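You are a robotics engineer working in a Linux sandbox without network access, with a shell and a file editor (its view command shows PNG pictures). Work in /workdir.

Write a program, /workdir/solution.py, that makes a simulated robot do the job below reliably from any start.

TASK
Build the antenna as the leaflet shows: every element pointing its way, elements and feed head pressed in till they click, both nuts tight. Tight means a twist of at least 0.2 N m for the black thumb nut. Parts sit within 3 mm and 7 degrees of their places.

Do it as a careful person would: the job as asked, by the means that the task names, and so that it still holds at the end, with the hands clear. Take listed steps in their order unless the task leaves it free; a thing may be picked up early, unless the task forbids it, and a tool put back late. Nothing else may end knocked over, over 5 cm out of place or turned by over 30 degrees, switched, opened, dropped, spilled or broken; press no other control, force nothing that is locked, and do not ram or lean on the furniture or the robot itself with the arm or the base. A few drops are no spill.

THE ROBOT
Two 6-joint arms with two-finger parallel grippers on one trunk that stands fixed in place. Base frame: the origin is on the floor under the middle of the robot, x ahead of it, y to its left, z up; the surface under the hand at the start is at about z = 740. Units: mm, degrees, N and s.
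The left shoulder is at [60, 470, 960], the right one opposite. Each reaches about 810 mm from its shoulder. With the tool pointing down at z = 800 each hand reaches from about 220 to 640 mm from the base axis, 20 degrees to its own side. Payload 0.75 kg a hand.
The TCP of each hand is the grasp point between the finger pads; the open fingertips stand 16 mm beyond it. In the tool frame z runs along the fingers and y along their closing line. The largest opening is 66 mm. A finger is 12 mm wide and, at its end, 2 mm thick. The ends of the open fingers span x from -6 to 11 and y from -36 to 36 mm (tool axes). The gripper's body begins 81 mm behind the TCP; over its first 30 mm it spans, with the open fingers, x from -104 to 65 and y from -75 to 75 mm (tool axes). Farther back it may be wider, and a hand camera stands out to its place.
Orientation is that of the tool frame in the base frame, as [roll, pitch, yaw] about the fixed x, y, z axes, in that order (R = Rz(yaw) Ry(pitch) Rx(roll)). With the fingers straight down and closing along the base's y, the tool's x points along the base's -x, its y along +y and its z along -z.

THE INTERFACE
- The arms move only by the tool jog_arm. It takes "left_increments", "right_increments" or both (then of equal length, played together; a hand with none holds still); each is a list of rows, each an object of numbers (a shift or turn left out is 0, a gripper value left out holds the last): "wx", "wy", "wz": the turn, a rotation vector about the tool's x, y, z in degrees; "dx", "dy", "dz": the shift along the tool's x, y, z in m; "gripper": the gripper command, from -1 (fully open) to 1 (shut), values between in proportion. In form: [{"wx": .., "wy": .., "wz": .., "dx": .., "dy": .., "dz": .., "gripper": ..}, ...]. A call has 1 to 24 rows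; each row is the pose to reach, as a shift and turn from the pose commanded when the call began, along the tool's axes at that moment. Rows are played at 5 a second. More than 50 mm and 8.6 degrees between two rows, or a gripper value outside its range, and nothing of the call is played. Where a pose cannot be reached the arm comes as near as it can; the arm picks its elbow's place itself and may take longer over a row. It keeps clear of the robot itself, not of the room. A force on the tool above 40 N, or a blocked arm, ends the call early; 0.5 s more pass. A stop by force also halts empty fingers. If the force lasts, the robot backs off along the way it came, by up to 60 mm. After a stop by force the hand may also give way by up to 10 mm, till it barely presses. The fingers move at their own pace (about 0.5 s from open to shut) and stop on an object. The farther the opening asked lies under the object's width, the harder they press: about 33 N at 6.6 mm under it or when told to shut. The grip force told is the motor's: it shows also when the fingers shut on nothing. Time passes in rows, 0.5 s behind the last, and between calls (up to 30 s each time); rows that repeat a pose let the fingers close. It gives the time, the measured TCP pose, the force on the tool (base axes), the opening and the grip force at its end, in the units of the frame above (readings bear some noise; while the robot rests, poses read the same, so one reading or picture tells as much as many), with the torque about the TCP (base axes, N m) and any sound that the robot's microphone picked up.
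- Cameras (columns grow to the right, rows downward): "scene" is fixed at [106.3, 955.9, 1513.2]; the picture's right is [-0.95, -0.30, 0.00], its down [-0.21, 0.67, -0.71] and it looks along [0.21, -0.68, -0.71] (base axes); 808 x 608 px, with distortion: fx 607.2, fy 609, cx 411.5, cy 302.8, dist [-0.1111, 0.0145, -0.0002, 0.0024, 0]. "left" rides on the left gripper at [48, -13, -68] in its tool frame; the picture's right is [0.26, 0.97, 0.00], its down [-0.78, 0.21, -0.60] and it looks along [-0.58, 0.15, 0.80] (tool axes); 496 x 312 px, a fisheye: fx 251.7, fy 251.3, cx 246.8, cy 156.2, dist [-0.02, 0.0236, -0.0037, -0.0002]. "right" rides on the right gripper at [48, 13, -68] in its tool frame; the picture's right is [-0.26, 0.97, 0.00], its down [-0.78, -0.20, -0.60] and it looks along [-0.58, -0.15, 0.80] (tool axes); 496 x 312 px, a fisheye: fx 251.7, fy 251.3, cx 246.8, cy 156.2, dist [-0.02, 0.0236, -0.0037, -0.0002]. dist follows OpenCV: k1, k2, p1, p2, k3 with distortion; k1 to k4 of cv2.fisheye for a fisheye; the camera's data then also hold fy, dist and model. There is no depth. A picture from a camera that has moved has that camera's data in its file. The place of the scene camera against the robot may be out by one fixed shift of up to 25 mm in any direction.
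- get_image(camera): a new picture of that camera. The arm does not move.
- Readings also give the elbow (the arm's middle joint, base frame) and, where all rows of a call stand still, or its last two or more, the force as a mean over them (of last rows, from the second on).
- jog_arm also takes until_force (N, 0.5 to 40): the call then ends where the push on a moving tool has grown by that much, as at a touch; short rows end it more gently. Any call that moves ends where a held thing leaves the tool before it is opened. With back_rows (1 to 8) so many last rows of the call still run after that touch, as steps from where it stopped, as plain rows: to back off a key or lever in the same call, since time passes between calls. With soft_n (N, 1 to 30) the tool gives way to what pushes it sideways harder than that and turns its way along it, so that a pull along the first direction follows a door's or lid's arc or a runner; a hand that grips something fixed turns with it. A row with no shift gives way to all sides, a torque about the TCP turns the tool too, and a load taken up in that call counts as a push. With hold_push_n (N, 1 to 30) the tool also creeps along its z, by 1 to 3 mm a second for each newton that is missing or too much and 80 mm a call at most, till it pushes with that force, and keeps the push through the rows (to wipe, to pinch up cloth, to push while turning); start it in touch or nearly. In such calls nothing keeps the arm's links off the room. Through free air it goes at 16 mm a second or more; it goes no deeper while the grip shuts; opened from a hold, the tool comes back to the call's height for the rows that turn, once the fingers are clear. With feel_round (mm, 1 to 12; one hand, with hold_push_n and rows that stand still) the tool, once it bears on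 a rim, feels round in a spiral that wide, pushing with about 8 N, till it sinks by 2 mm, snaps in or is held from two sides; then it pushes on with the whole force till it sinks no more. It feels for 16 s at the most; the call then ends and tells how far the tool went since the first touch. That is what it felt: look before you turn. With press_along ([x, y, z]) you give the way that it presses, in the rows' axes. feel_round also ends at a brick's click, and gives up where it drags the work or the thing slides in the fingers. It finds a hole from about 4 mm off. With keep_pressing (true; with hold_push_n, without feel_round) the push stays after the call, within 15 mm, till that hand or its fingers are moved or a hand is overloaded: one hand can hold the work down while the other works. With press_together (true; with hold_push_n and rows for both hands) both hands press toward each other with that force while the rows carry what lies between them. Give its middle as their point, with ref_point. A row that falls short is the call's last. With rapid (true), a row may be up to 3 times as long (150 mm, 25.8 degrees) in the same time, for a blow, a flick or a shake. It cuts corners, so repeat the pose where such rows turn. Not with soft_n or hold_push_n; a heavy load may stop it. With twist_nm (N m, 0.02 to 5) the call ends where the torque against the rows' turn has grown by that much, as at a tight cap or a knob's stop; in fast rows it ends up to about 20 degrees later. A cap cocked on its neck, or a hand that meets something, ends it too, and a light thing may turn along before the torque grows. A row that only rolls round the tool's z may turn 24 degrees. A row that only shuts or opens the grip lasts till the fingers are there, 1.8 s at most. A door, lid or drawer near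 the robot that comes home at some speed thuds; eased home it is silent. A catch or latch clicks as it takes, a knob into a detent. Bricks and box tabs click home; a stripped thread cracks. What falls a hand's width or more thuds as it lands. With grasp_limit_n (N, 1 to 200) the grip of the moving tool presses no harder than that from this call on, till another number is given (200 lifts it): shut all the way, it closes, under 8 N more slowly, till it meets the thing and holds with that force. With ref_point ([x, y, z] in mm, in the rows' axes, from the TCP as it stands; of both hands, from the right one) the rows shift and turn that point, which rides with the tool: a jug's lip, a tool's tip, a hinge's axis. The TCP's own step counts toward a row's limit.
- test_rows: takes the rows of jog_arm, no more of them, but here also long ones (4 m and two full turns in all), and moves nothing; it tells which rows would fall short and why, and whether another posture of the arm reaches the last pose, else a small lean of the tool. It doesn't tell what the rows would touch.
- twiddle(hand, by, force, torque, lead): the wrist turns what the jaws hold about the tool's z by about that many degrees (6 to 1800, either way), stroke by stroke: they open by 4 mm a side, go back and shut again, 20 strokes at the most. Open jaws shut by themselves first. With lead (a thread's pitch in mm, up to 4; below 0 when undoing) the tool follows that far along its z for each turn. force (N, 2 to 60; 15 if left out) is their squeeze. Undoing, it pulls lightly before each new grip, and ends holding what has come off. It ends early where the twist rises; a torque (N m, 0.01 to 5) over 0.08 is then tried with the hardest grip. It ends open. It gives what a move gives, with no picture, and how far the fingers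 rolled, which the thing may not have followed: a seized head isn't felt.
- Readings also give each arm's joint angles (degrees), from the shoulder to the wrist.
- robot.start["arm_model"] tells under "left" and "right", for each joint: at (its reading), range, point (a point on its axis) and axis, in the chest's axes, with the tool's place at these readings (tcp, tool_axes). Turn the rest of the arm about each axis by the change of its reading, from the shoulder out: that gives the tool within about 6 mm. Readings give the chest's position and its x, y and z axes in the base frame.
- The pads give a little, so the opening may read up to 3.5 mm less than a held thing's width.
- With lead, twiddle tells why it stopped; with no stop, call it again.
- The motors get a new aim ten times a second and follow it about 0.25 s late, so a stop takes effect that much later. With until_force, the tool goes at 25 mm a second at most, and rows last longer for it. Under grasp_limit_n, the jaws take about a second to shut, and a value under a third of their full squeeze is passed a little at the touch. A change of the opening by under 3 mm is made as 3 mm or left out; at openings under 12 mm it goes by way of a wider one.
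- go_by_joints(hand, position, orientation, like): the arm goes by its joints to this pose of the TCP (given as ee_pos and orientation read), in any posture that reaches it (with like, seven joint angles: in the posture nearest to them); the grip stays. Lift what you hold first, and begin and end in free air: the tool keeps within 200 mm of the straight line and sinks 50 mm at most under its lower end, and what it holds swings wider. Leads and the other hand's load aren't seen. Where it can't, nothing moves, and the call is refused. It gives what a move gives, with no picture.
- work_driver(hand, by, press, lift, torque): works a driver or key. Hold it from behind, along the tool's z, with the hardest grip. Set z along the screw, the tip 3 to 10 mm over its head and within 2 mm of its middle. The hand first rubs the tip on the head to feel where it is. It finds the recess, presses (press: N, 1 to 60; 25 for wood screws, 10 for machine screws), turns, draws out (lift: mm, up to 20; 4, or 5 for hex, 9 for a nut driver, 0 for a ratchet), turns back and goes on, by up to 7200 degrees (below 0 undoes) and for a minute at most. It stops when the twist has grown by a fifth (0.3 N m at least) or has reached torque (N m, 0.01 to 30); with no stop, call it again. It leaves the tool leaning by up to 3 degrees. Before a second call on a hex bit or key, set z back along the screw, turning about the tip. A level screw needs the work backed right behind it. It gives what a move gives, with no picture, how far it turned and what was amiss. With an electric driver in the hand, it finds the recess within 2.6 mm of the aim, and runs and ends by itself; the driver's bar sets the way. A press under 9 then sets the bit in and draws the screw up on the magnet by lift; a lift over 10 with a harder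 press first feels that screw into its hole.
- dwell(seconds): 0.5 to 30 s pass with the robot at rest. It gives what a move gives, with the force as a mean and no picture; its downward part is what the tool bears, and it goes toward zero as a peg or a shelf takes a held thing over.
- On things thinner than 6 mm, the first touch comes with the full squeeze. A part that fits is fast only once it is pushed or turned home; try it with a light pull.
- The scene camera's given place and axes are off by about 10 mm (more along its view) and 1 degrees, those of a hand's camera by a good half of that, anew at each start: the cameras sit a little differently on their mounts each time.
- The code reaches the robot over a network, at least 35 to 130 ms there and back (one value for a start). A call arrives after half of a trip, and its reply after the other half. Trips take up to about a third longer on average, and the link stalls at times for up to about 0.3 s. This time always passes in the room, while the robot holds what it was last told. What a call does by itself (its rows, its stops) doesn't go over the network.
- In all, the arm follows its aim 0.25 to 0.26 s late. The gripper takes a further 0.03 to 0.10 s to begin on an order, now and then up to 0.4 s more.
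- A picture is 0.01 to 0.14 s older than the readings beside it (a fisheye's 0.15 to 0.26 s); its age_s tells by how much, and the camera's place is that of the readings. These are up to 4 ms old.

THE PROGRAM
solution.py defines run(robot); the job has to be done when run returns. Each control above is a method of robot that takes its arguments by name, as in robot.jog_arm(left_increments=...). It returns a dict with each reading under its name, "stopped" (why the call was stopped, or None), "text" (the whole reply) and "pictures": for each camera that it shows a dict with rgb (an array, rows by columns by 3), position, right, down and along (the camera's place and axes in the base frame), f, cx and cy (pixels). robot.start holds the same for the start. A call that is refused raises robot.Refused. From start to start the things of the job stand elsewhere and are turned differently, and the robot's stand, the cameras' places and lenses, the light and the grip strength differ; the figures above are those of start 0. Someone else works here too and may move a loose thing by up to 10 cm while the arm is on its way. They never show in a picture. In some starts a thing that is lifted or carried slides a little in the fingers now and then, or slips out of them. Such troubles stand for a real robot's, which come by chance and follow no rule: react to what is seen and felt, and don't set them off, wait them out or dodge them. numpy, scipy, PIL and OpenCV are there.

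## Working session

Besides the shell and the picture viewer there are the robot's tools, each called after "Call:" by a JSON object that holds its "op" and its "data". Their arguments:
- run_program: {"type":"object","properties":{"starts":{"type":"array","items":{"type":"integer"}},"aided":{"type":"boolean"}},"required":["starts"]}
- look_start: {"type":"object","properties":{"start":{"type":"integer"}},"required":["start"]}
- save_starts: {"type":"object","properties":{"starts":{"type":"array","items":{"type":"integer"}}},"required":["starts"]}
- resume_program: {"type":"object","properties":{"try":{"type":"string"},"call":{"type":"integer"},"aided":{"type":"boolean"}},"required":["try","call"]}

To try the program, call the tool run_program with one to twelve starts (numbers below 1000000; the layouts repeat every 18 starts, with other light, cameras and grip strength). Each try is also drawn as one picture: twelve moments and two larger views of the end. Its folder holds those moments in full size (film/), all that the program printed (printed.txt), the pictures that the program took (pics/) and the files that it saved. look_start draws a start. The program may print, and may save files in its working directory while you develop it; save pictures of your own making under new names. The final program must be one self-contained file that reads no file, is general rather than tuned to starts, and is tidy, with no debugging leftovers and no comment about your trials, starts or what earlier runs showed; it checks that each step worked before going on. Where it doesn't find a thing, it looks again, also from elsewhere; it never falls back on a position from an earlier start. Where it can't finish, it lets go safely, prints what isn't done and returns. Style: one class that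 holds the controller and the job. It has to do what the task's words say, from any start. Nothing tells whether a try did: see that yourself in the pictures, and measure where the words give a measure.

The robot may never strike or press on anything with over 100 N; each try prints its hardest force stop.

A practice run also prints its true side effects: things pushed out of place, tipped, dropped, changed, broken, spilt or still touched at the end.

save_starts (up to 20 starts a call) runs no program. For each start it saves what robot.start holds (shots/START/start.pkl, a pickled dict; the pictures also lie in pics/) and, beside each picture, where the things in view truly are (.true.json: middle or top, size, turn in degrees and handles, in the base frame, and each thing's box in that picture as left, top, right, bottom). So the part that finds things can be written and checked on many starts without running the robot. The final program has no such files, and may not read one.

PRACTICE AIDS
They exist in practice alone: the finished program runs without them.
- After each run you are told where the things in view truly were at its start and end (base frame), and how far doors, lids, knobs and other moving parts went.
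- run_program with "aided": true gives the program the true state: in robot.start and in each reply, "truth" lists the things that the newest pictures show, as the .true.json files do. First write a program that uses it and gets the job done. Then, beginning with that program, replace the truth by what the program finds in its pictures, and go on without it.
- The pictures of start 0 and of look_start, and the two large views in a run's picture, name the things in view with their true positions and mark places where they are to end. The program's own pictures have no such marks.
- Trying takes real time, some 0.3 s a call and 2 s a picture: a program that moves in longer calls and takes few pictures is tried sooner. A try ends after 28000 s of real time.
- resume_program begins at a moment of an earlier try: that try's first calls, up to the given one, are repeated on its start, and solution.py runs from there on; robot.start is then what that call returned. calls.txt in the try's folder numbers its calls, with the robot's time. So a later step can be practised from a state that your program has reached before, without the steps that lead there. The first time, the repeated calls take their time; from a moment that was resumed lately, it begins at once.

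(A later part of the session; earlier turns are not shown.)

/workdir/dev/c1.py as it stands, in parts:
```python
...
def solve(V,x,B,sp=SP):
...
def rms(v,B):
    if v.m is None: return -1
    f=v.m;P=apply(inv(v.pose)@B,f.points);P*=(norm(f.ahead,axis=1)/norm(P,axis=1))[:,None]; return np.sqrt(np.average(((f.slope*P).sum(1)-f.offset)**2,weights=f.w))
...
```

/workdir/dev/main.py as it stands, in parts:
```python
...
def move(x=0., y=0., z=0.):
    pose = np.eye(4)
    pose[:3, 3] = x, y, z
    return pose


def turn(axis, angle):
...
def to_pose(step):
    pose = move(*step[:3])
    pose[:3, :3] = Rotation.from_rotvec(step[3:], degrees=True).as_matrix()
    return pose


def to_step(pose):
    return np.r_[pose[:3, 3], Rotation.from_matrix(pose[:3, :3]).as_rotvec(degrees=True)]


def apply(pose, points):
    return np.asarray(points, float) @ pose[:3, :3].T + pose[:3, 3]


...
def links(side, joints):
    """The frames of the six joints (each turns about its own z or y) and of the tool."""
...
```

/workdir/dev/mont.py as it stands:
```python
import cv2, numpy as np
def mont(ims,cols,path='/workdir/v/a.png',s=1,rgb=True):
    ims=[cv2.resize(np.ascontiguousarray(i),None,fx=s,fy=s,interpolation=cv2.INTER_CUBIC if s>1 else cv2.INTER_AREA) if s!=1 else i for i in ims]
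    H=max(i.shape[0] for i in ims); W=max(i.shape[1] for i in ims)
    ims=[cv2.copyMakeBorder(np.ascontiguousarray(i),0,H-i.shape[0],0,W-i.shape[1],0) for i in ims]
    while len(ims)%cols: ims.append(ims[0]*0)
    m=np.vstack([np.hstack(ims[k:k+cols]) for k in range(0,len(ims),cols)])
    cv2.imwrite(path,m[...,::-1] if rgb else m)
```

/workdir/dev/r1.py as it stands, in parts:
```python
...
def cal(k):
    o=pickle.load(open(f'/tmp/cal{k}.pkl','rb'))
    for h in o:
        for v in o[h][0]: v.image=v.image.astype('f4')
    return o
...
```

View /workdir/v/a.png

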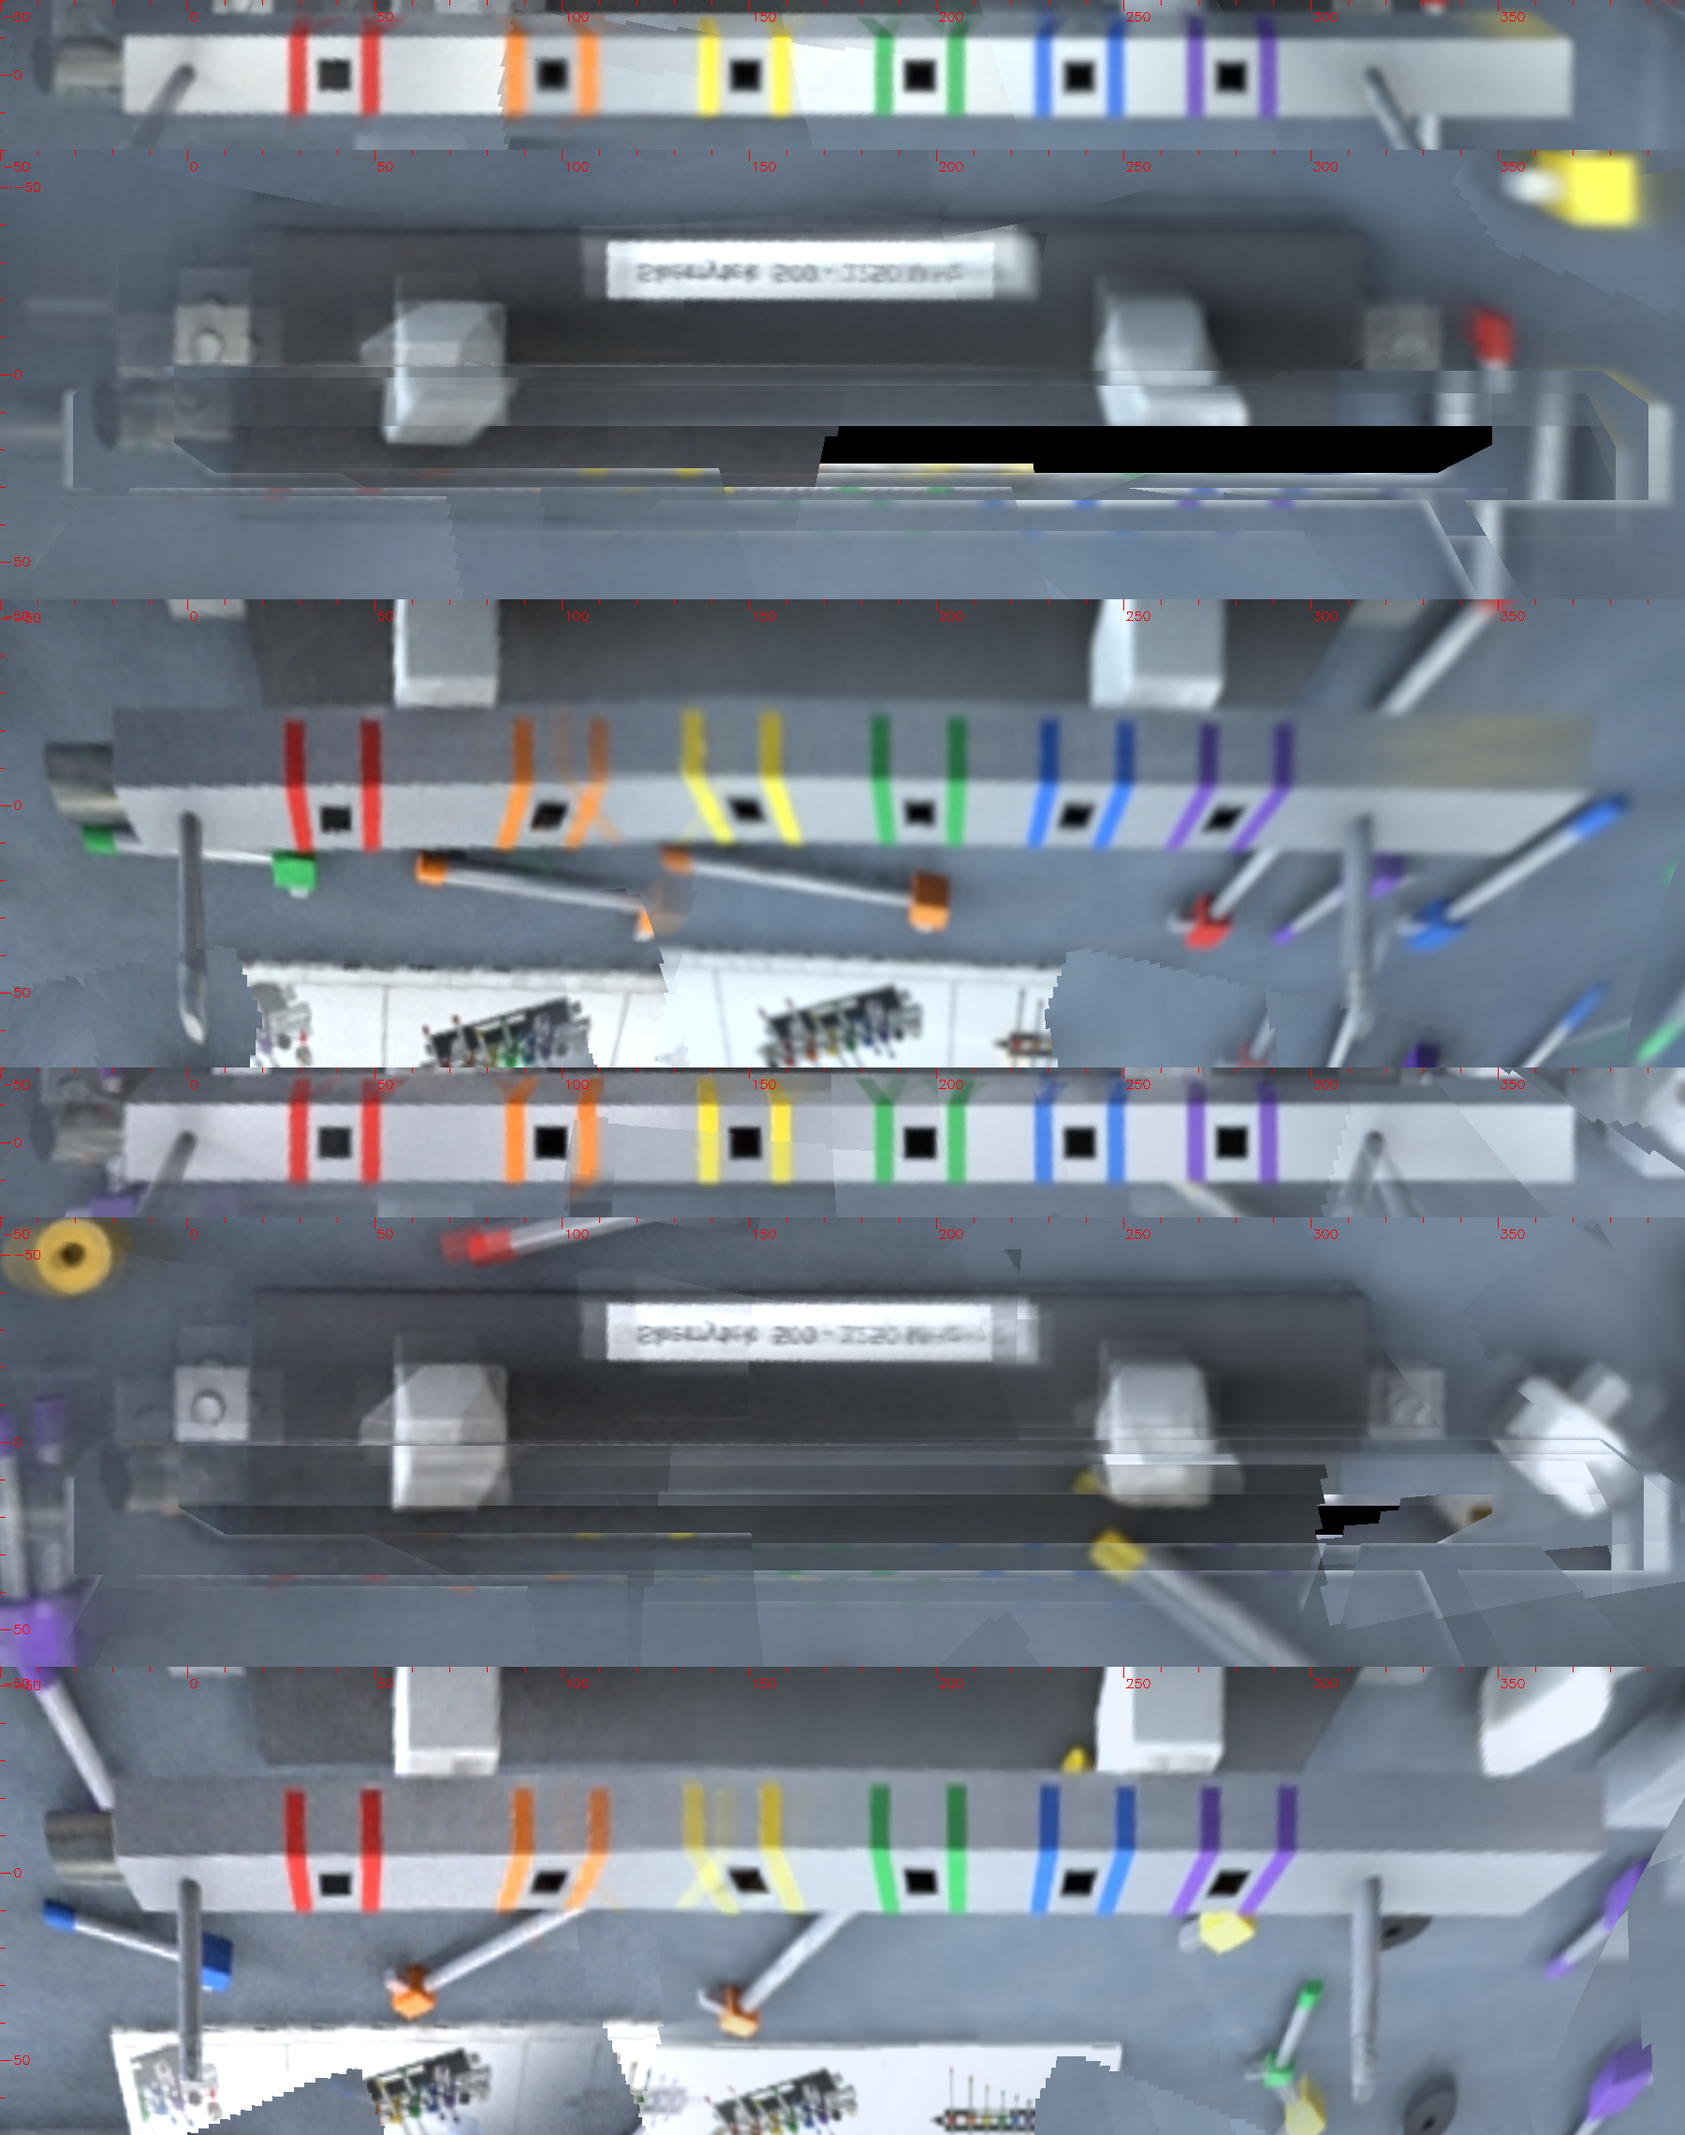

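```bash
cd /workdir/dev; cat > g1.py <<'E'
from c1 import *
import c1
from r1 import cal
import scipy.sparse as sps
GN=['s0','s1','s2','s3','s4','s5','bin','bout','hole','hw','end0','end1','stud1','srad','stop','scale']
def geo_jac(f,L):
    P=f.points; g=f.slope@L[:3,:3]; J=np.zeros((len(P),len(GN))); s=-P[:,1]; mark=f.solid<0; S=np.array(SOCKETS); i=abs(s[:,None]-S).argmin(1); d=s-S[i]; n=np.arange(len(P))
    J[n[mark],i[mark]]=-g[mark,1]
    hole=mark&(abs(d)<5.5); band=mark&~hole
    J[:,6]=band*(abs(d)<9.5)*-g[:,1]*np.sign(d); J[:,7]=band*(abs(d)>9.5)*-g[:,1]*np.sign(d)
    J[:,8]=hole*np.where(abs(d)>abs(P[:,0]),-g[:,1]*np.sign(d),g[:,0]*np.sign(P[:,0]))
    b=f.solid==0; J[:,9]=(b|band)*(g[:,0]*P[:,0]/10+g[:,2]*P[:,2]/10)
    J[:,10]=b*(abs(s-s[b].min(initial=1e3))<1e-6)*(s<0)*-g[:,1]; J[:,11]=b*(abs(s-s[b].max(initial=0))<1e-6)*(s>350)*-g[:,1]
    st=f.solid>0; J[:,12]=(f.solid==2)*-g[:,1]; J[:,13]=st*(g[:,0]*P[:,0]+g[:,1]*(P[:,1]+FAR_STUD*(f.solid==2)))/3; J[:,14]=st*(P[:,2]>STUD_TOP-.01)*g[:,2]
    J[:,15]=(g*P).sum(1)/100
    return J
def compress(v,B):
    f=v.m; L=inv(v.pose)@B; P=apply(L,f.points); P*=(norm(f.ahead,axis=1)/norm(P,axis=1))[:,None]; r=(f.slope*P).sum(1)-f.offset
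    g=f.slope@L[:3,:3]; A=np.c_[g,np.radians(np.cross(f.points,g)),geo_jac(f,L),r]*f.w[:,None]*.5
    return L,np.linalg.qr(A,mode='r')[:-1]
def tq2(side,q,k):
    fr=links(side,q); masses=[(1,.8,apply(fr[1],[0,0,230])),(2,.7,apply(fr[2],[0,0,200])),(5,.7,apply(fr[5],[-20+k[0],k[1],100]))]; t=np.zeros(6)
    for j,(F,a) in enumerate(zip(fr,(2,1,1,2,1,2))):
        for l,m,c in masses:
            if l>=j: d=c-F[:3,3]; t[j]+=.00981*m*(d[0]*F[1,a]-d[1]*F[0,a])
    return t
def fk2(side,q,k):
    F=move(60,470*side,960)@turn('z',q[0])@turn('y',q[1]+BEND)@move(z=UPPER_ARM+k[0])@turn('y',q[2]-BEND)@move(z=FOREARM+k[1])@turn('z',q[3])@turn('y',q[4])@turn('z',q[5])
    return F@move(k[3],0,HAND+k[2])@TIP
def load_all(ks):
    D=[]
    for k in ks:
        o=cal(k); d=[]
        for h in o:
            V,x,B=o[h]; d.append((x,[(v.side,v.q,v.C,*compress(v,B),v.slack if hasattr(v,'slack') else 0,i) for i,v in enumerate(V) if v.m is not None and rms(v,B)<1.5 and v.score>.5]))
        D.append((k,o['left'][2],d))
    return D
# shared: geo16, z, kin4, com2, dq6, flex6, play6
NG=len(GN); SS=np.r_[[2]*6,1,1,1,1,5,5,3,1,5,1e-3,20,[1e-2,1e-2,3,3],[10,3],[1e-3,3,3,1e-3,3,1e-3],[.01,1,1,2,2,2],[.3]*6]
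SS[:6]=5; SS[12]=8;SS[11]=10
PS=np.r_[[1.5,1.5,1.5,2,2,2.5],[.01,.05,.05,.4,.5,.3],[.05]*6,[.3]*3,[.15]*3]
def view_res(sh,x,b,B0,view):
    side,q,C,L,R=view[:5]; g=sh[:NG]; z,kin,com,dq,fl,pl=np.split(sh[NG:],[1,5,7,13,19]); t=tq2(side,q,com)
    Cm=fk2(side,q+dq+x[:6]+(fl+x[6:12])*t+(pl+x[12:18])*np.tanh(t/.02),kin)@to_pose(x[18:])@C
    return R@np.r_[to_step(inv(L)@inv(Cm)@move(b[0],b[1],z[0])@B0@turn('z',b[2])),g,1]
def glob(D,SS=SS,PS=PS,its=6):
    ns=len(SS); n=ns+51*len(D); z=np.zeros(n); pr=1/np.r_[SS,np.tile(np.r_[PS,PS,100,100,10],len(D))]**2
    for it in range(its):
        H=np.diag(pr); g=pr*z; tot=[]
        for i,(k,B0,d) in enumerate(D):
            o=ns+51*i
            for a,(x0,views) in enumerate(d):
                id=np.r_[:ns,o+24*a:o+24*a+24,o+48:o+51]
                for view in views:
                    f=lambda y:view_res(y[:ns],y[ns:ns+24],y[ns+24:],B0,view); y=z[id]; r=f(y); J=np.zeros((len(r),len(id))); J[:,:NG]=view[4][:,6:6+NG]
                    for j in range(NG,len(id)): y2=y.copy(); y2[j]+=1e-4; J[:,j]=(f(y2)-r)/1e-4
                    w=1/(1+r[:6]@r[:6]/(30 if it>2 else 1e5)); H[np.ix_(id,id)]+=w*J.T@J; g[id]+=w*J.T@r; tot.append((r[:6]@r[:6],r[6:]@r[6:],a,view[6]))
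        z=z-np.linalg.solve(H,g); tot=np.array(tot); print(it,np.median(tot[:,:2],0),tot[:,:2].mean(0),flush=True)
    print(dict(zip(GN,z[:NG].round(2).tolist()))); print([a.round(2).tolist() for a in np.split(z[NG:ns],[1,5,7,13,19])])
    X=z[ns:].reshape(len(D),51); A=np.vstack([X[:,:24],X[:,24:48]]); print('std',A.std(0)); print('L',X[:,:24].mean(0)); print('R',X[:,24:48].mean(0))
    for a in(0,1): print([ (i,round(np.median(tot[(tot[:,2]==a)&(tot[:,3]==i),0]).item(),1)) for i in range(15) if ((tot[:,2]==a)&(tot[:,3]==i)).sum()>2])
    return z
if __name__=='__main__':
    D=load_all([0,1,2,3,4,5,8,9,11,15,16]); z=glob(D)
E
export OMP_NUM_THREADS=1 OPENBLAS_NUM_THREADS=1; time python3 g1.py
```

```text
0 [6545.78    1.06] [10243.13     1.19]
1 [19.25  0.73] [38.57  0.85]
2 [1.53 0.72] [2.44 0.85]
3 [1.47 0.72] [2.38 0.85]
4 [1.48 0.71] [2.56 0.84]
5 [1.52 0.71] [2.6  0.84]
{'s0': -0.27, 's1': -1.14, 's2': -1.89, 's3': -2.6, 's4': -3.33, 's5': -4.03, 'bin': -0.19, 'bout': -0.12, 'hole': -0.04, 'hw': -0.04, 'end0': -0.26, 'end1': -3.69, 'stud1': -4.92, 'srad': -0.13, 'stop': -1.16, 'scale': -0.0}
[[21.35], [-0.0, -0.0, -1.76, 0.38], [-12.77, -4.47], [-0.0, 0.02, -0.32, 0.0, 0.14, 0.0], [0.0, 0.01, -0.0, -0.13, -0.31, 1.44], [0.0, 0.0, -0.0, -0.02, 0.02, -0.02]]
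std [0.72 0.45 0.73 1.75 1.3  2.43 0.   0.04 0.02 0.19 0.37 0.03 0.   0.   0.   0.02 0.01 0.02 0.19 0.23 0.18 0.19 0.16 0.01]
L [-0.04 -0.15  0.42  0.55 -0.4  -0.47  0.   -0.01  0.   -0.05 -0.16 -0.01  0.   -0.    0.    0.01 -0.   -0.01  0.09  0.03  0.07  0.1   0.02 -0.  ]
R [-0.24  0.15 -0.43  0.66  0.4   0.63  0.    0.01 -0.    0.05  0.16  0.01  0.    0.   -0.   -0.01  0.    0.01 -0.09  0.27 -0.08 -0.14 -0.09 -0.  ]
[(0, 1.3), (1, 1.1), (2, 1.2), (3, 1.2), (4, 2.3), (5, 1.0), (6, 1.8), (7, 1.0), (12, 2.3)]
[(1, 2.2), (2, 1.3), (3, 2.7), (4, 1.0), (5, 3.5), (6, 1.3)]
real	0m15.760s
user	0m13.358s
sys	0m0.202s
```

```bash
cd /workdir; ls; ls src dev runs; cat src/a_geo.py src/b_shape.py src/c_models.py
```

```text
dev
pics
runs
shots
solution.py
src
start0
v
dev:
__pycache__
build.py
c1.py
collect.py
dbg.py
e1.pkl
e1.py
e2.py
e3.py
f1.py
f2.py
f3.py
g1.py
j1.py
j2.py
kin.py
main.py
mont.py
r1.py
rig.py
vis0.py

runs:
002_start0
003_start0
003_start1
004_start0
004_start7
005_start0
005_start1
005_start4
005_start9
006_start0
006_start1
006_start9
007_start0
007_start1
007_start2
007_start3
007_start4
007_start5
007_start6
007_start7
007_start8
008_start10
008_start11
008_start12
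008_start13
008_start14
008_start15
008_start16
008_start17
008_start9

src:
a_geo.py
b_shape.py
c_models.py
d_see.py
e_kin.py
"""Builds the two-boom antenna with two arms, guided by the hand cameras."""
import itertools
from types import SimpleNamespace as Record

import cv2
import numpy as np
from numpy.linalg import inv, norm
from scipy.optimize import least_squares
from scipy.spatial import ConvexHull
from scipy.spatial.transform import Rotation

cv2.setNumThreads(1)


# ---------------------------------------------------------------- poses (4 x 4, mm and degrees)

def move(x=0., y=0., z=0.):
    pose = np.eye(4)
    pose[:3, 3] = x, y, z
    return pose


def turn(axis, angle):
    i, j = {'x': (1, 2), 'y': (2, 0), 'z': (0, 1)}[axis]
    pose = np.eye(4)
    pose[i, i] = pose[j, j] = np.cos(np.radians(angle))
    pose[j, i] = np.sin(np.radians(angle))
    pose[i, j] = -pose[j, i]
    return pose


def to_pose(step):
    pose = move(*step[:3])
    pose[:3, :3] = Rotation.from_rotvec(step[3:], degrees=True).as_matrix()
    return pose


def to_step(pose):
    return np.r_[pose[:3, 3], Rotation.from_matrix(pose[:3, :3]).as_rotvec(degrees=True)]


def apply(pose, points):
    return np.asarray(points, float) @ pose[:3, :3].T + pose[:3, 3]


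def placed(pose, point):
    """The orientation of pose at another point."""
    pose = pose.copy()
    pose[:3, 3] = point
    return pose


def between(a, b, share):
    return a @ to_pose(to_step(inv(a) @ b) * share)


def unit(vectors):
    return vectors / (norm(vectors, axis=-1, keepdims=True) + 1e-12)


def angle_between(a, b):
    return np.degrees(np.arccos(np.clip(unit(np.asarray(a, float)) @ unit(np.asarray(b, float)), -1, 1)))


def wrap(angle):
    return (angle + 180) % 360 - 180


# ---------------------------------------------------------------- shapes: convex solids and marks painted on them

COLOURS = ('red', 'orange', 'yellow', 'green', 'blue', 'purple')
HUES = dict(red=0, orange=27, brass=42, wood=38, yellow=53, green=135, blue=217, purple=268)


def contrast(paint):
    """The direction in RGB in which a paint stands out from its surroundings; zero for plain metal."""
    if paint in HUES:
        rgb = np.clip(abs((HUES[paint] / 60 + np.array([0, 4, 2])) % 6 - 3) - 1, 0, 1)
        return unit(rgb - rgb.mean())
    return np.full(3, {'white': 1, 'black': -1, 'metal': 0}[paint] / 3 ** .5)


def box(x, y, z):
    return np.array(list(itertools.product(x, y, z)), float)


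def ring(radius, z, corners=16):
    angles = (np.arange(corners) + .5) * 2 * np.pi / corners
    return np.c_[radius * np.cos(angles), radius * np.sin(angles), np.full(corners, z)]


def barrel(radius, z, corners=16):
    return np.vstack([ring(radius, height, corners) for height in z])


def square(half, z):
    return ring(half * 2 ** .5, z, 4)


def outline(corners, paint):
    """The marks that bound a flat, painted polygon."""
    return [(a, b, (a + b) / 2 - corners.mean(0), paint) for a, b in zip(corners, np.roll(corners, -1, 0))]


def make_shape(solids, marks=(), spacing=4.):
    """solids: (corners, paint); marks: (start, end, direction away from the paint, paint)."""
    planes, edges, cloud, corners = [], [], [], []
    for index, (points, paint) in enumerate(solids):
        hull = ConvexHull(points)
        faces, face_of = np.unique(hull.equations.round(4) + 0., axis=0, return_inverse=True)
        face_of = face_of.ravel()
        planes.append(faces)
        corners.append(points[hull.vertices])
        for i, triangle in enumerate(hull.simplices):
            for k, j in enumerate(hull.neighbors[i]):
                if face_of[i] < face_of[j]:
                    a, b = points[np.delete(triangle, k)]
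                    first, second = faces[face_of[i], :3], faces[face_of[j], :3]
                    edges.append(np.r_[a, b, first, second, first + second, contrast(paint), first @ second < .7, index])
            a, b, c = min((np.roll(points[triangle], k, 0) for k in range(3)), key=lambda t: norm(t[1] - t[2]))
            for share in np.linspace(0, 1, 2 + int(max(norm(b - a), norm(c - a)) / spacing)):
                cloud.append(a + share * np.linspace(b - a, c - a, 2 + int(share * norm(b - c) / spacing)))
    for a, b, away, paint in marks:
        edges.append(np.r_[a, b, np.zeros(6), away, contrast(paint), 0, -1])
    padded = np.tile([0, 0, 0, -1e3], (len(planes), max(map(len, planes), default=1), 1))
    for slot, faces in zip(padded, planes):
        slot[:len(faces)] = faces
    edges = np.array(edges)
    cloud = np.vstack(cloud or [edges[:, :3]])
    cloud = cloud[np.unique((cloud / (.8 * spacing)).round(), axis=0, return_index=True)[1]]
    corners = np.vstack(corners or [cloud])
    middle = (corners.min(0) + corners.max(0)) / 2
    return Record(planes=padded, edges=edges, cloud=cloud, corners=corners, middle=middle,
                  radius=norm(corners - middle, axis=1).max())


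def distance(shape, points):
    """A lower bound of the distance of points (in the shape's frame) from the shape."""
    return (shape.planes[..., :3] @ points.T + shape.planes[..., 3:]).max(1).min(0)


def blocks(shape, eye, points, margin=0.):
    """Which lines of sight from eye to points (all in the shape's frame) pass through the shape."""
    height = shape.planes[..., :3] @ eye[:, None] + shape.planes[..., 3:] - margin
    rate = shape.planes[..., :3] @ (points - eye).T
    rate[abs(rate) < 1e-9] = 1e-9
    crossing = -height / rate
    enter = np.where(rate < 0, crossing, 0).max(1)
    leave = np.where(rate > 0, crossing, 1).min(1)
    return (np.maximum(enter, 0) < np.minimum(leave, 1)).any(0)


# ---------------------------------------------------------------- the kit
# A boom's frame lies on its top face at the red end's stud, with y toward the red end.
# An element's frame lies in its hub, with x along the rod and the peg pointing down.

SOCKETS = (39.2, 97.1, 148.85, 195.57, 238.3, 279.)     # from the red end's stud
FAR_STUD, FEED_SOCKET = 317., 355.
LENGTHS = (159, 134, 113, 96, 81, 69)
STUD_TOP = 58.


def boom_marks(sockets):
    marks = []
    for place in sockets:
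        marks += outline(square(4.05, .05) - [0, place, 0], 'black')
    for place, colour in zip(SOCKETS, COLOURS):
        for side, (offset, away) in itertools.product((1, -1), ((7.2, -1), (12.1, 1))):
            corners = np.array([(-10.05, 0, -20), (-10.05, 0, .05), (10.05, 0, .05), (10.05, 0, -20)])
            corners[:, 1] = side * offset - place
            marks += [(a, b, (0, side * away, 0), colour) for a, b in zip(corners, corners[1:])]
    return marks


def lower_boom():
    solids = [(box((-10, 10), (-365, 15), (-20, 0)), 'metal')]
    solids += [(barrel(3, (0, STUD_TOP), 12) - [0, place, 0], 'metal') for place in (0, FAR_STUD)]
    return make_shape(solids, boom_marks(SOCKETS))


def finger_solid(side, width):
    sections = {0: ((4.9, 0), (4.9, 1.9)), 52: ((23.8, 5.2), (15.2, 24.8)), 64: ((30, 6.4), (30, 24), (18, 26)),
                88: ((28, 8), (28, 24))}
    return np.array([(x * k, side * (width / 2 + y), -depth)
                     for depth, corners in sections.items() for x, y in corners for k in (-1, 1)])


def finger_outline(width):
    """The edges of the open fingers that the hand's own camera sees against the bench."""
    marks = []
    for side in (-1, 1):
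        def corner(x, y, depth):
            return np.array([x, side * (width / 2 - .18 + y), -depth])
        marks += [(corner(-4.2, 0, 0), corner(4.2, 0, 0), (0, -side, .3), 'black'),
                  (corner(-5.26, .1, 1), corner(-19.42, 4.04, 40), (0, -side, 0), 'black'),
                  (corner(5.19, 2.53, 1.5), corner(9.65, 12.46, 24), (1, 0, .5), 'black')]
    return make_shape([], marks)
```

```bash
cd /workdir; cat src/d_see.py src/e_kin.py dev/build.py dev/dbg.py
```

```text
# ---------------------------------------------------------------- pictures: fitting shapes to their edges

def project(view, points):
    """Pixels of points given in the frame of a fisheye camera."""
    radius = np.hypot(points[..., 0], points[..., 1]) + 1e-9
    angle = np.minimum(np.arctan2(radius, points[..., 2]), 1.5)
    scale = angle * np.polyval([*view.dist[::-1], 1], angle ** 2) / radius
    return points[..., :2] * scale[..., None] * view.focal + view.centre


def rays(view, pixels):
    flat = (np.asarray(pixels, float) - view.centre) / view.focal
    radius = norm(flat, axis=-1, keepdims=True) + 1e-9
    angle = radius
    for _ in range(5):
        angle = radius / np.polyval([*view.dist[::-1], 1], angle ** 2)
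    return np.concatenate([flat / radius * np.sin(angle), np.cos(angle)], -1)


def sample(image, pixels):
    grid = pixels.reshape(len(pixels), -1, 2).astype(np.float32)
    values = cv2.remap(image, grid, None, cv2.INTER_LINEAR, borderMode=cv2.BORDER_REPLICATE)
    return values.reshape(pixels.shape[:-1] + image.shape[2:])


def in_sight(view, points, screens=()):
    """Which points (camera frame) lie in the picture, clear of the fingers and of screens: (shape, pose, margin)."""
    pixels = project(view, points)
    size = np.array(view.mask.shape[::-1])
    seen = ((pixels > 3) & (pixels < size - 4)).all(1)
    column, row = np.clip(pixels.round().astype(int), 0, size - 1).T
    seen &= view.mask[row, column] > norm(points, axis=1)
    for shape, pose, margin in screens:
        local = inv(pose) @ view.pose
        ends, eye = apply(local, points), local[:3, 3]
        course = unit(ends - eye)
        near = seen & (norm(np.cross(course, shape.middle - eye), axis=1) < shape.radius + margin)
        if near.any():
            seen[near] = ~blocks(shape, eye, (ends - .4 * course)[near], margin)
    return seen


def edge_points(view, shape, pose, screens=(), pitch=3.):
    """Points on the visible edges of a shape, with their pixels and the edges' normals in the picture."""
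    local = inv(view.pose) @ pose
    eye, edges = inv(local)[:3, 3], shape.edges
    front = [np.einsum('ij,ij->i', edges[:, k:k + 3], eye - edges[:, :3]) > 0 for k in (6, 9)]
    crease = front[0] & front[1] & (edges[:, 18] > 0)
    shown = (front[0] != front[1]) | crease | (edges[:, 19] < 0)
    edges, crease = edges[shown], crease[shown]
    length = norm(project(view, apply(local, edges[:, :3])) - project(view, apply(local, edges[:, 3:6])), axis=1)
    counts = np.where(length > .8, np.clip(length / pitch, 1, 40), 0).astype(int)
    index = np.repeat(np.arange(len(edges)), counts)
    share = (np.arange(len(index)) - np.repeat(np.cumsum(counts) - counts, counts) + .5) / counts[index]
    points = edges[index, :3] + share[:, None] * (edges[index, 3:6] - edges[index, :3])
    seen = in_sight(view, apply(local, points), [(shape, pose, 0.), *screens])
    points, edges, crease = points[seen], edges[index[seen]], crease[index[seen]]
    ahead = apply(local, points)
    pixels = project(view, ahead)
    slopes = np.stack([project(view, ahead + .01 * axis) - pixels for axis in np.eye(3)], -1) / .01
    along, away = (np.einsum('nij,nj->ni', slopes, way @ local[:3, :3].T)
                   for way in (edges[:, 3:6] - edges[:, :3], edges[:, 12:15]))
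    normals = unit(along[:, ::-1] * [1, -1])
    normals *= np.where((normals * away).sum(1, keepdims=True) < 0, -1, 1)
    return Record(points=points, ahead=ahead, pixels=pixels, normals=normals, crease=crease, solid=edges[:, 19],
                  paint=edges[:, 15:18] * ~crease[:, None], slope=np.einsum('ni,nij->nj', normals, slopes))


def response(paint, change):
    """How well a change of colour per pixel, going outward across an edge, suits the edge's paint."""
    return np.where(paint.any(-1), -(paint * change).sum(-1), .8 * norm(change, axis=-1))


def match_edges(view, found, reach):
    """Adds to edge points the offset (pixels) and the strength of the best edge within reach."""
    steps = np.arange(-reach - 1.5, reach + 1.6, .5)
    line = found.pixels[:, None] + steps[:, None] * found.normals[:, None]
    side = found.normals[:, None, ::-1] * [1, -1]
    profile = sum(sample(view.image, line + k * side) for k in (-1, 0, 1)) / 3 * view.gain
    answer = response(found.paint[:, None], (profile[:, 4:] - profile[:, :-4]) / 2)
    steps, inner = steps[3:-3], answer[:, 1:-1]
    peaks = (inner >= answer[:, :-2]) & (inner > answer[:, 2:])
    best = (peaks * np.sqrt(np.maximum(inner, 0)) * np.exp(-(steps / (reach + .5)) ** 2)).argmax(1)
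    rows = np.arange(len(best))
    before, peak, after = (answer[rows, best + k] for k in range(3))
    found.offset = steps[best] + np.clip(.25 * (after - before) / (2 * peak - before - after + 1e-9), -.25, .25)
    found.strength = np.clip(peak / .04 - .4, 0, 1) * peaks[rows, best]
    return found


def fit(views, shape, guess, spread, screens=(), reaches=(5, 3, 2, 1.5), start=None):
    """The pose of a shape that suits the pictures best. spread: how far it may lie from guess along and about
    its own axes (six numbers). Gives the pose, the matches and the share of the edge points that agree."""
    pose, stiffness = guess if start is None else start, 1 / np.square(spread, dtype=float)
    matches, good = [], np.zeros(0)
    for reach in reaches:
        matches = [(view, edge_points(view, shape, pose, screens)) for view in views]
        matches = [(view, match_edges(view, found, reach)) for view, found in matches if len(found.points)]
        if not matches:
            return Record(pose=pose, matches=[], score=0., count=0, good=np.zeros(0), solid=np.zeros(0))
        slope = np.vstack([found.slope @ view.pose[:3, :3].T @ pose[:3, :3] for view, found in matches])
        points, offset, strength, crease = (np.concatenate([getattr(found, name) for _, found in matches])
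                                            for name in ('points', 'offset', 'strength', 'crease'))
        jacobian = np.c_[slope, np.radians(np.cross(points, slope))]
        astray, step = to_step(inv(guess) @ pose), np.zeros(6)
        for width in reach * np.array([1, .6, .4, .3, .3]):
            weight = strength * np.where(crease, .5, 1) / (1 + ((offset - jacobian @ step) / width) ** 2) ** 2 / reach
            step = np.linalg.solve(jacobian.T * weight @ jacobian + np.diag(stiffness),
                                   jacobian.T @ (weight * offset) - stiffness * astray)
        pose = pose @ to_pose(step)
        good = strength * np.exp(-(offset - jacobian @ step) ** 2)
    return Record(pose=pose, matches=matches, good=good, count=len(good), score=good[~crease].sum() / max((~crease).sum(), 1),
                  solid=np.concatenate([found.solid for _, found in matches]))


def slide(view, shape, pose, reach, screens=(), step=2):
    """Shifts the drawing of a shape over the picture. Gives the best score and the turn of the camera that it means."""
    found = edge_points(view, shape, pose, screens, 5.)
    if len(found.points) < 8:
        return 0., np.eye(4)
    keep = np.linspace(0, len(found.points) - 1, min(len(found.points), 160)).astype(int)
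    ahead, normals, paint = found.ahead[keep], found.normals[keep], found.paint[keep]
    middle = unit(unit(ahead).mean(0))
    across = unit(np.cross(middle, [0, 1, .01]))
    grid = np.arange(-reach, reach + .1, step) / view.focal[0]
    turns = Rotation.from_rotvec([a * across + b * np.cross(middle, across) for a in grid for b in grid]).as_matrix()
    pixels = project(view, ahead @ turns.transpose(0, 2, 1))
    soft = cv2.GaussianBlur(view.image, (0, 0), step / 2)
    change = (sample(soft, pixels + normals) - sample(soft, pixels - normals)) * view.gain / 2
    scores = (np.tanh(response(paint, change) / .06) * np.where(paint.any(1), 1, .5)).mean(1)
    best = np.eye(4)
    best[:3, :3] = turns[scores.argmax()]
    return scores.max(), best


# ---------------------------------------------------------------- the arms

TABLE = 740.
DOWN = np.diag([-1., 1., -1., 1.])
TIP = move(3.4, 0, 16)                      # the grip frame, midway between the fingertips, in the tool frame
UPPER_ARM, FOREARM, HAND, BEND = 305.853, 300., 199.744, 11.227
LOWEST = np.array([-170, -95, 23, -165, 14, -170])
HIGHEST = np.array([170, 66, 170, 165, 121, 170])
SAG = np.array([0, .65, 0, 0, 0, 0])        # how far each joint rests from its aim, friction aside
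OPEN = 66.


def links(side, joints):
    """The frames of the six joints (each turns about its own z or y) and of the tool."""
    frames = [move(60, 470 * side, 960) @ turn('z', joints[0])]
    frames.append(frames[-1] @ turn('y', joints[1] + BEND))
    frames.append(frames[-1] @ move(z=UPPER_ARM) @ turn('y', joints[2] - BEND))
    frames.append(frames[-1] @ move(z=FOREARM) @ turn('z', joints[3]))
    frames.append(frames[-1] @ turn('y', joints[4]))
    frames.append(frames[-1] @ turn('z', joints[5]))
    return frames + [frames[-1] @ move(z=HAND)]


def solve_joints(side, tool):
    """The joint angles for a pose of the tool, elbow up; out of reach, those of the stretched arm."""
    x, y, z = tool[:3, 3] - HAND * tool[:3, 2] - (60, 470 * side, 960)
    cosine = (x * x + y * y + z * z - UPPER_ARM ** 2 - FOREARM ** 2) / (2 * UPPER_ARM * FOREARM)
    elbow = np.arccos(max(-1., min(1., cosine)))
    shoulder = np.arctan2(np.hypot(x, y), z) - np.arctan2(FOREARM * np.sin(elbow), UPPER_ARM + FOREARM * np.cos(elbow))
    waist, shoulder, elbow = np.degrees([np.arctan2(y, x), shoulder, elbow])
    rest = turn('y', -shoulder - elbow) @ turn('z', -waist) @ tool
    wrist = np.arctan2([rest[1, 2], np.hypot(rest[0, 2], rest[1, 2]), rest[2, 1]], [rest[0, 2], rest[2, 2], -rest[2, 0]])
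    return np.array([waist, shoulder - BEND, elbow + BEND, *np.degrees(wrist)])


def gravity_torques(side, joints):
    """Rough torques (N m) that the arm's own weight puts on its joints."""
    frames = links(side, joints)
    masses = [(1, .8, apply(frames[1], [0, 0, 230])), (2, .7, apply(frames[2], [0, 0, 200])),
              (5, .7, apply(frames[5], [-20, 0, 100]))]
    torques = np.zeros(6)
    for joint, (frame, axis) in enumerate(zip(frames, (2, 1, 1, 2, 1, 2))):
        for link, mass, centre in masses:
            if link >= joint:
                lever = centre - frame[:3, 3]
                torques[joint] += .00981 * mass * (lever[0] * frame[1, axis] - lever[1] * frame[0, axis])
    return torques

import glob
src=''.join(open(f).read() for f in sorted(glob.glob('/workdir/src/[a-z]_*.py')))
open('/workdir/dev/main.py','w').write(src)
import sys,pickle; sys.path.insert(0,'/workdir/dev')
from main import *
from mont import mont
np.set_printoptions(precision=2,suppress=True,linewidth=200)
def rpose(r,h):
    P=move(*r[h+'_ee_pos']); P[:3,:3]=Rotation.from_euler('xyz',r[h+'_orientation'],degrees=True).as_matrix(); return P
def cpose(p):
    U,_,V=np.linalg.svd(np.array([p['right'],p['down'],p['along']]).T); P=move(*p['position']); P[:3,:3]=U@V; return P
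def mkview(p,pose=None):
    im=p['rgb'].astype('f4'); g=1/np.median(im[:70].reshape(-1,3),0)
    return Record(image=im,gain=g,dist=np.array(p['dist']),focal=np.array([p['f'],p['fy']]),centre=np.array([p['cx'],p['cy']]),pose=cpose(p) if pose is None else pose,mask=np.full(im.shape[:2],1e9))
def canvas(v,s=3,gamma=.8): return cv2.resize((255*(np.asarray(v.image)/255.)**gamma).astype('u1'),None,fx=s,fy=s,interpolation=cv2.INTER_CUBIC)
def draw(im,v,shape,P,screens=(),col=(255,0,255),pitch=2):
    s=im.shape[1]/v.image.shape[1]; f=edge_points(v,shape,P,screens,pitch)
    for u,c in zip(f.pixels,f.crease): cv2.circle(im,tuple(((u+.5)*s-.5).round().astype(int).tolist()),1 if s>2.5 else 0,(0,255,255) if c else col,-1)
    return f
def wire(im,v,shape,P,col=(255,0,255)):
    s=im.shape[1]/v.image.shape[1]; L=inv(v.pose)@P
    for e in shape.edges:
        q=apply(L,np.linspace(e[:3],e[3:6],12)); q=q[q[:,2]>2]
        if len(q)>1: cv2.polylines(im,[((project(v,q)+.5)*s-.5).round().astype('i4')],False,col,1)
def crop(im,v,pt,r):
    s=im.shape[1]/v.image.shape[1]; u=((project(v,apply(inv(v.pose),[pt]))[0]+.5)*s).tolist()
    return cv2.getRectSubPix(im,(int(2*r),int(2*r)),(round(u[0])-.5,round(u[1])-.5))
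def shots(run,tag=None,cam=None):
    return [e for e in pickle.load(open(f'/workdir/runs/{run}/log.pkl','rb')) if e['kind']=='shot' and tag in(None,e['tag']) and cam in(None,e['cam'])]
def srun(k): return ('007' if k<9 else '008')+f'_start{k}'
def start(k): return pickle.load(open(f'/workdir/shots/{k}/start.pkl','rb'))
```

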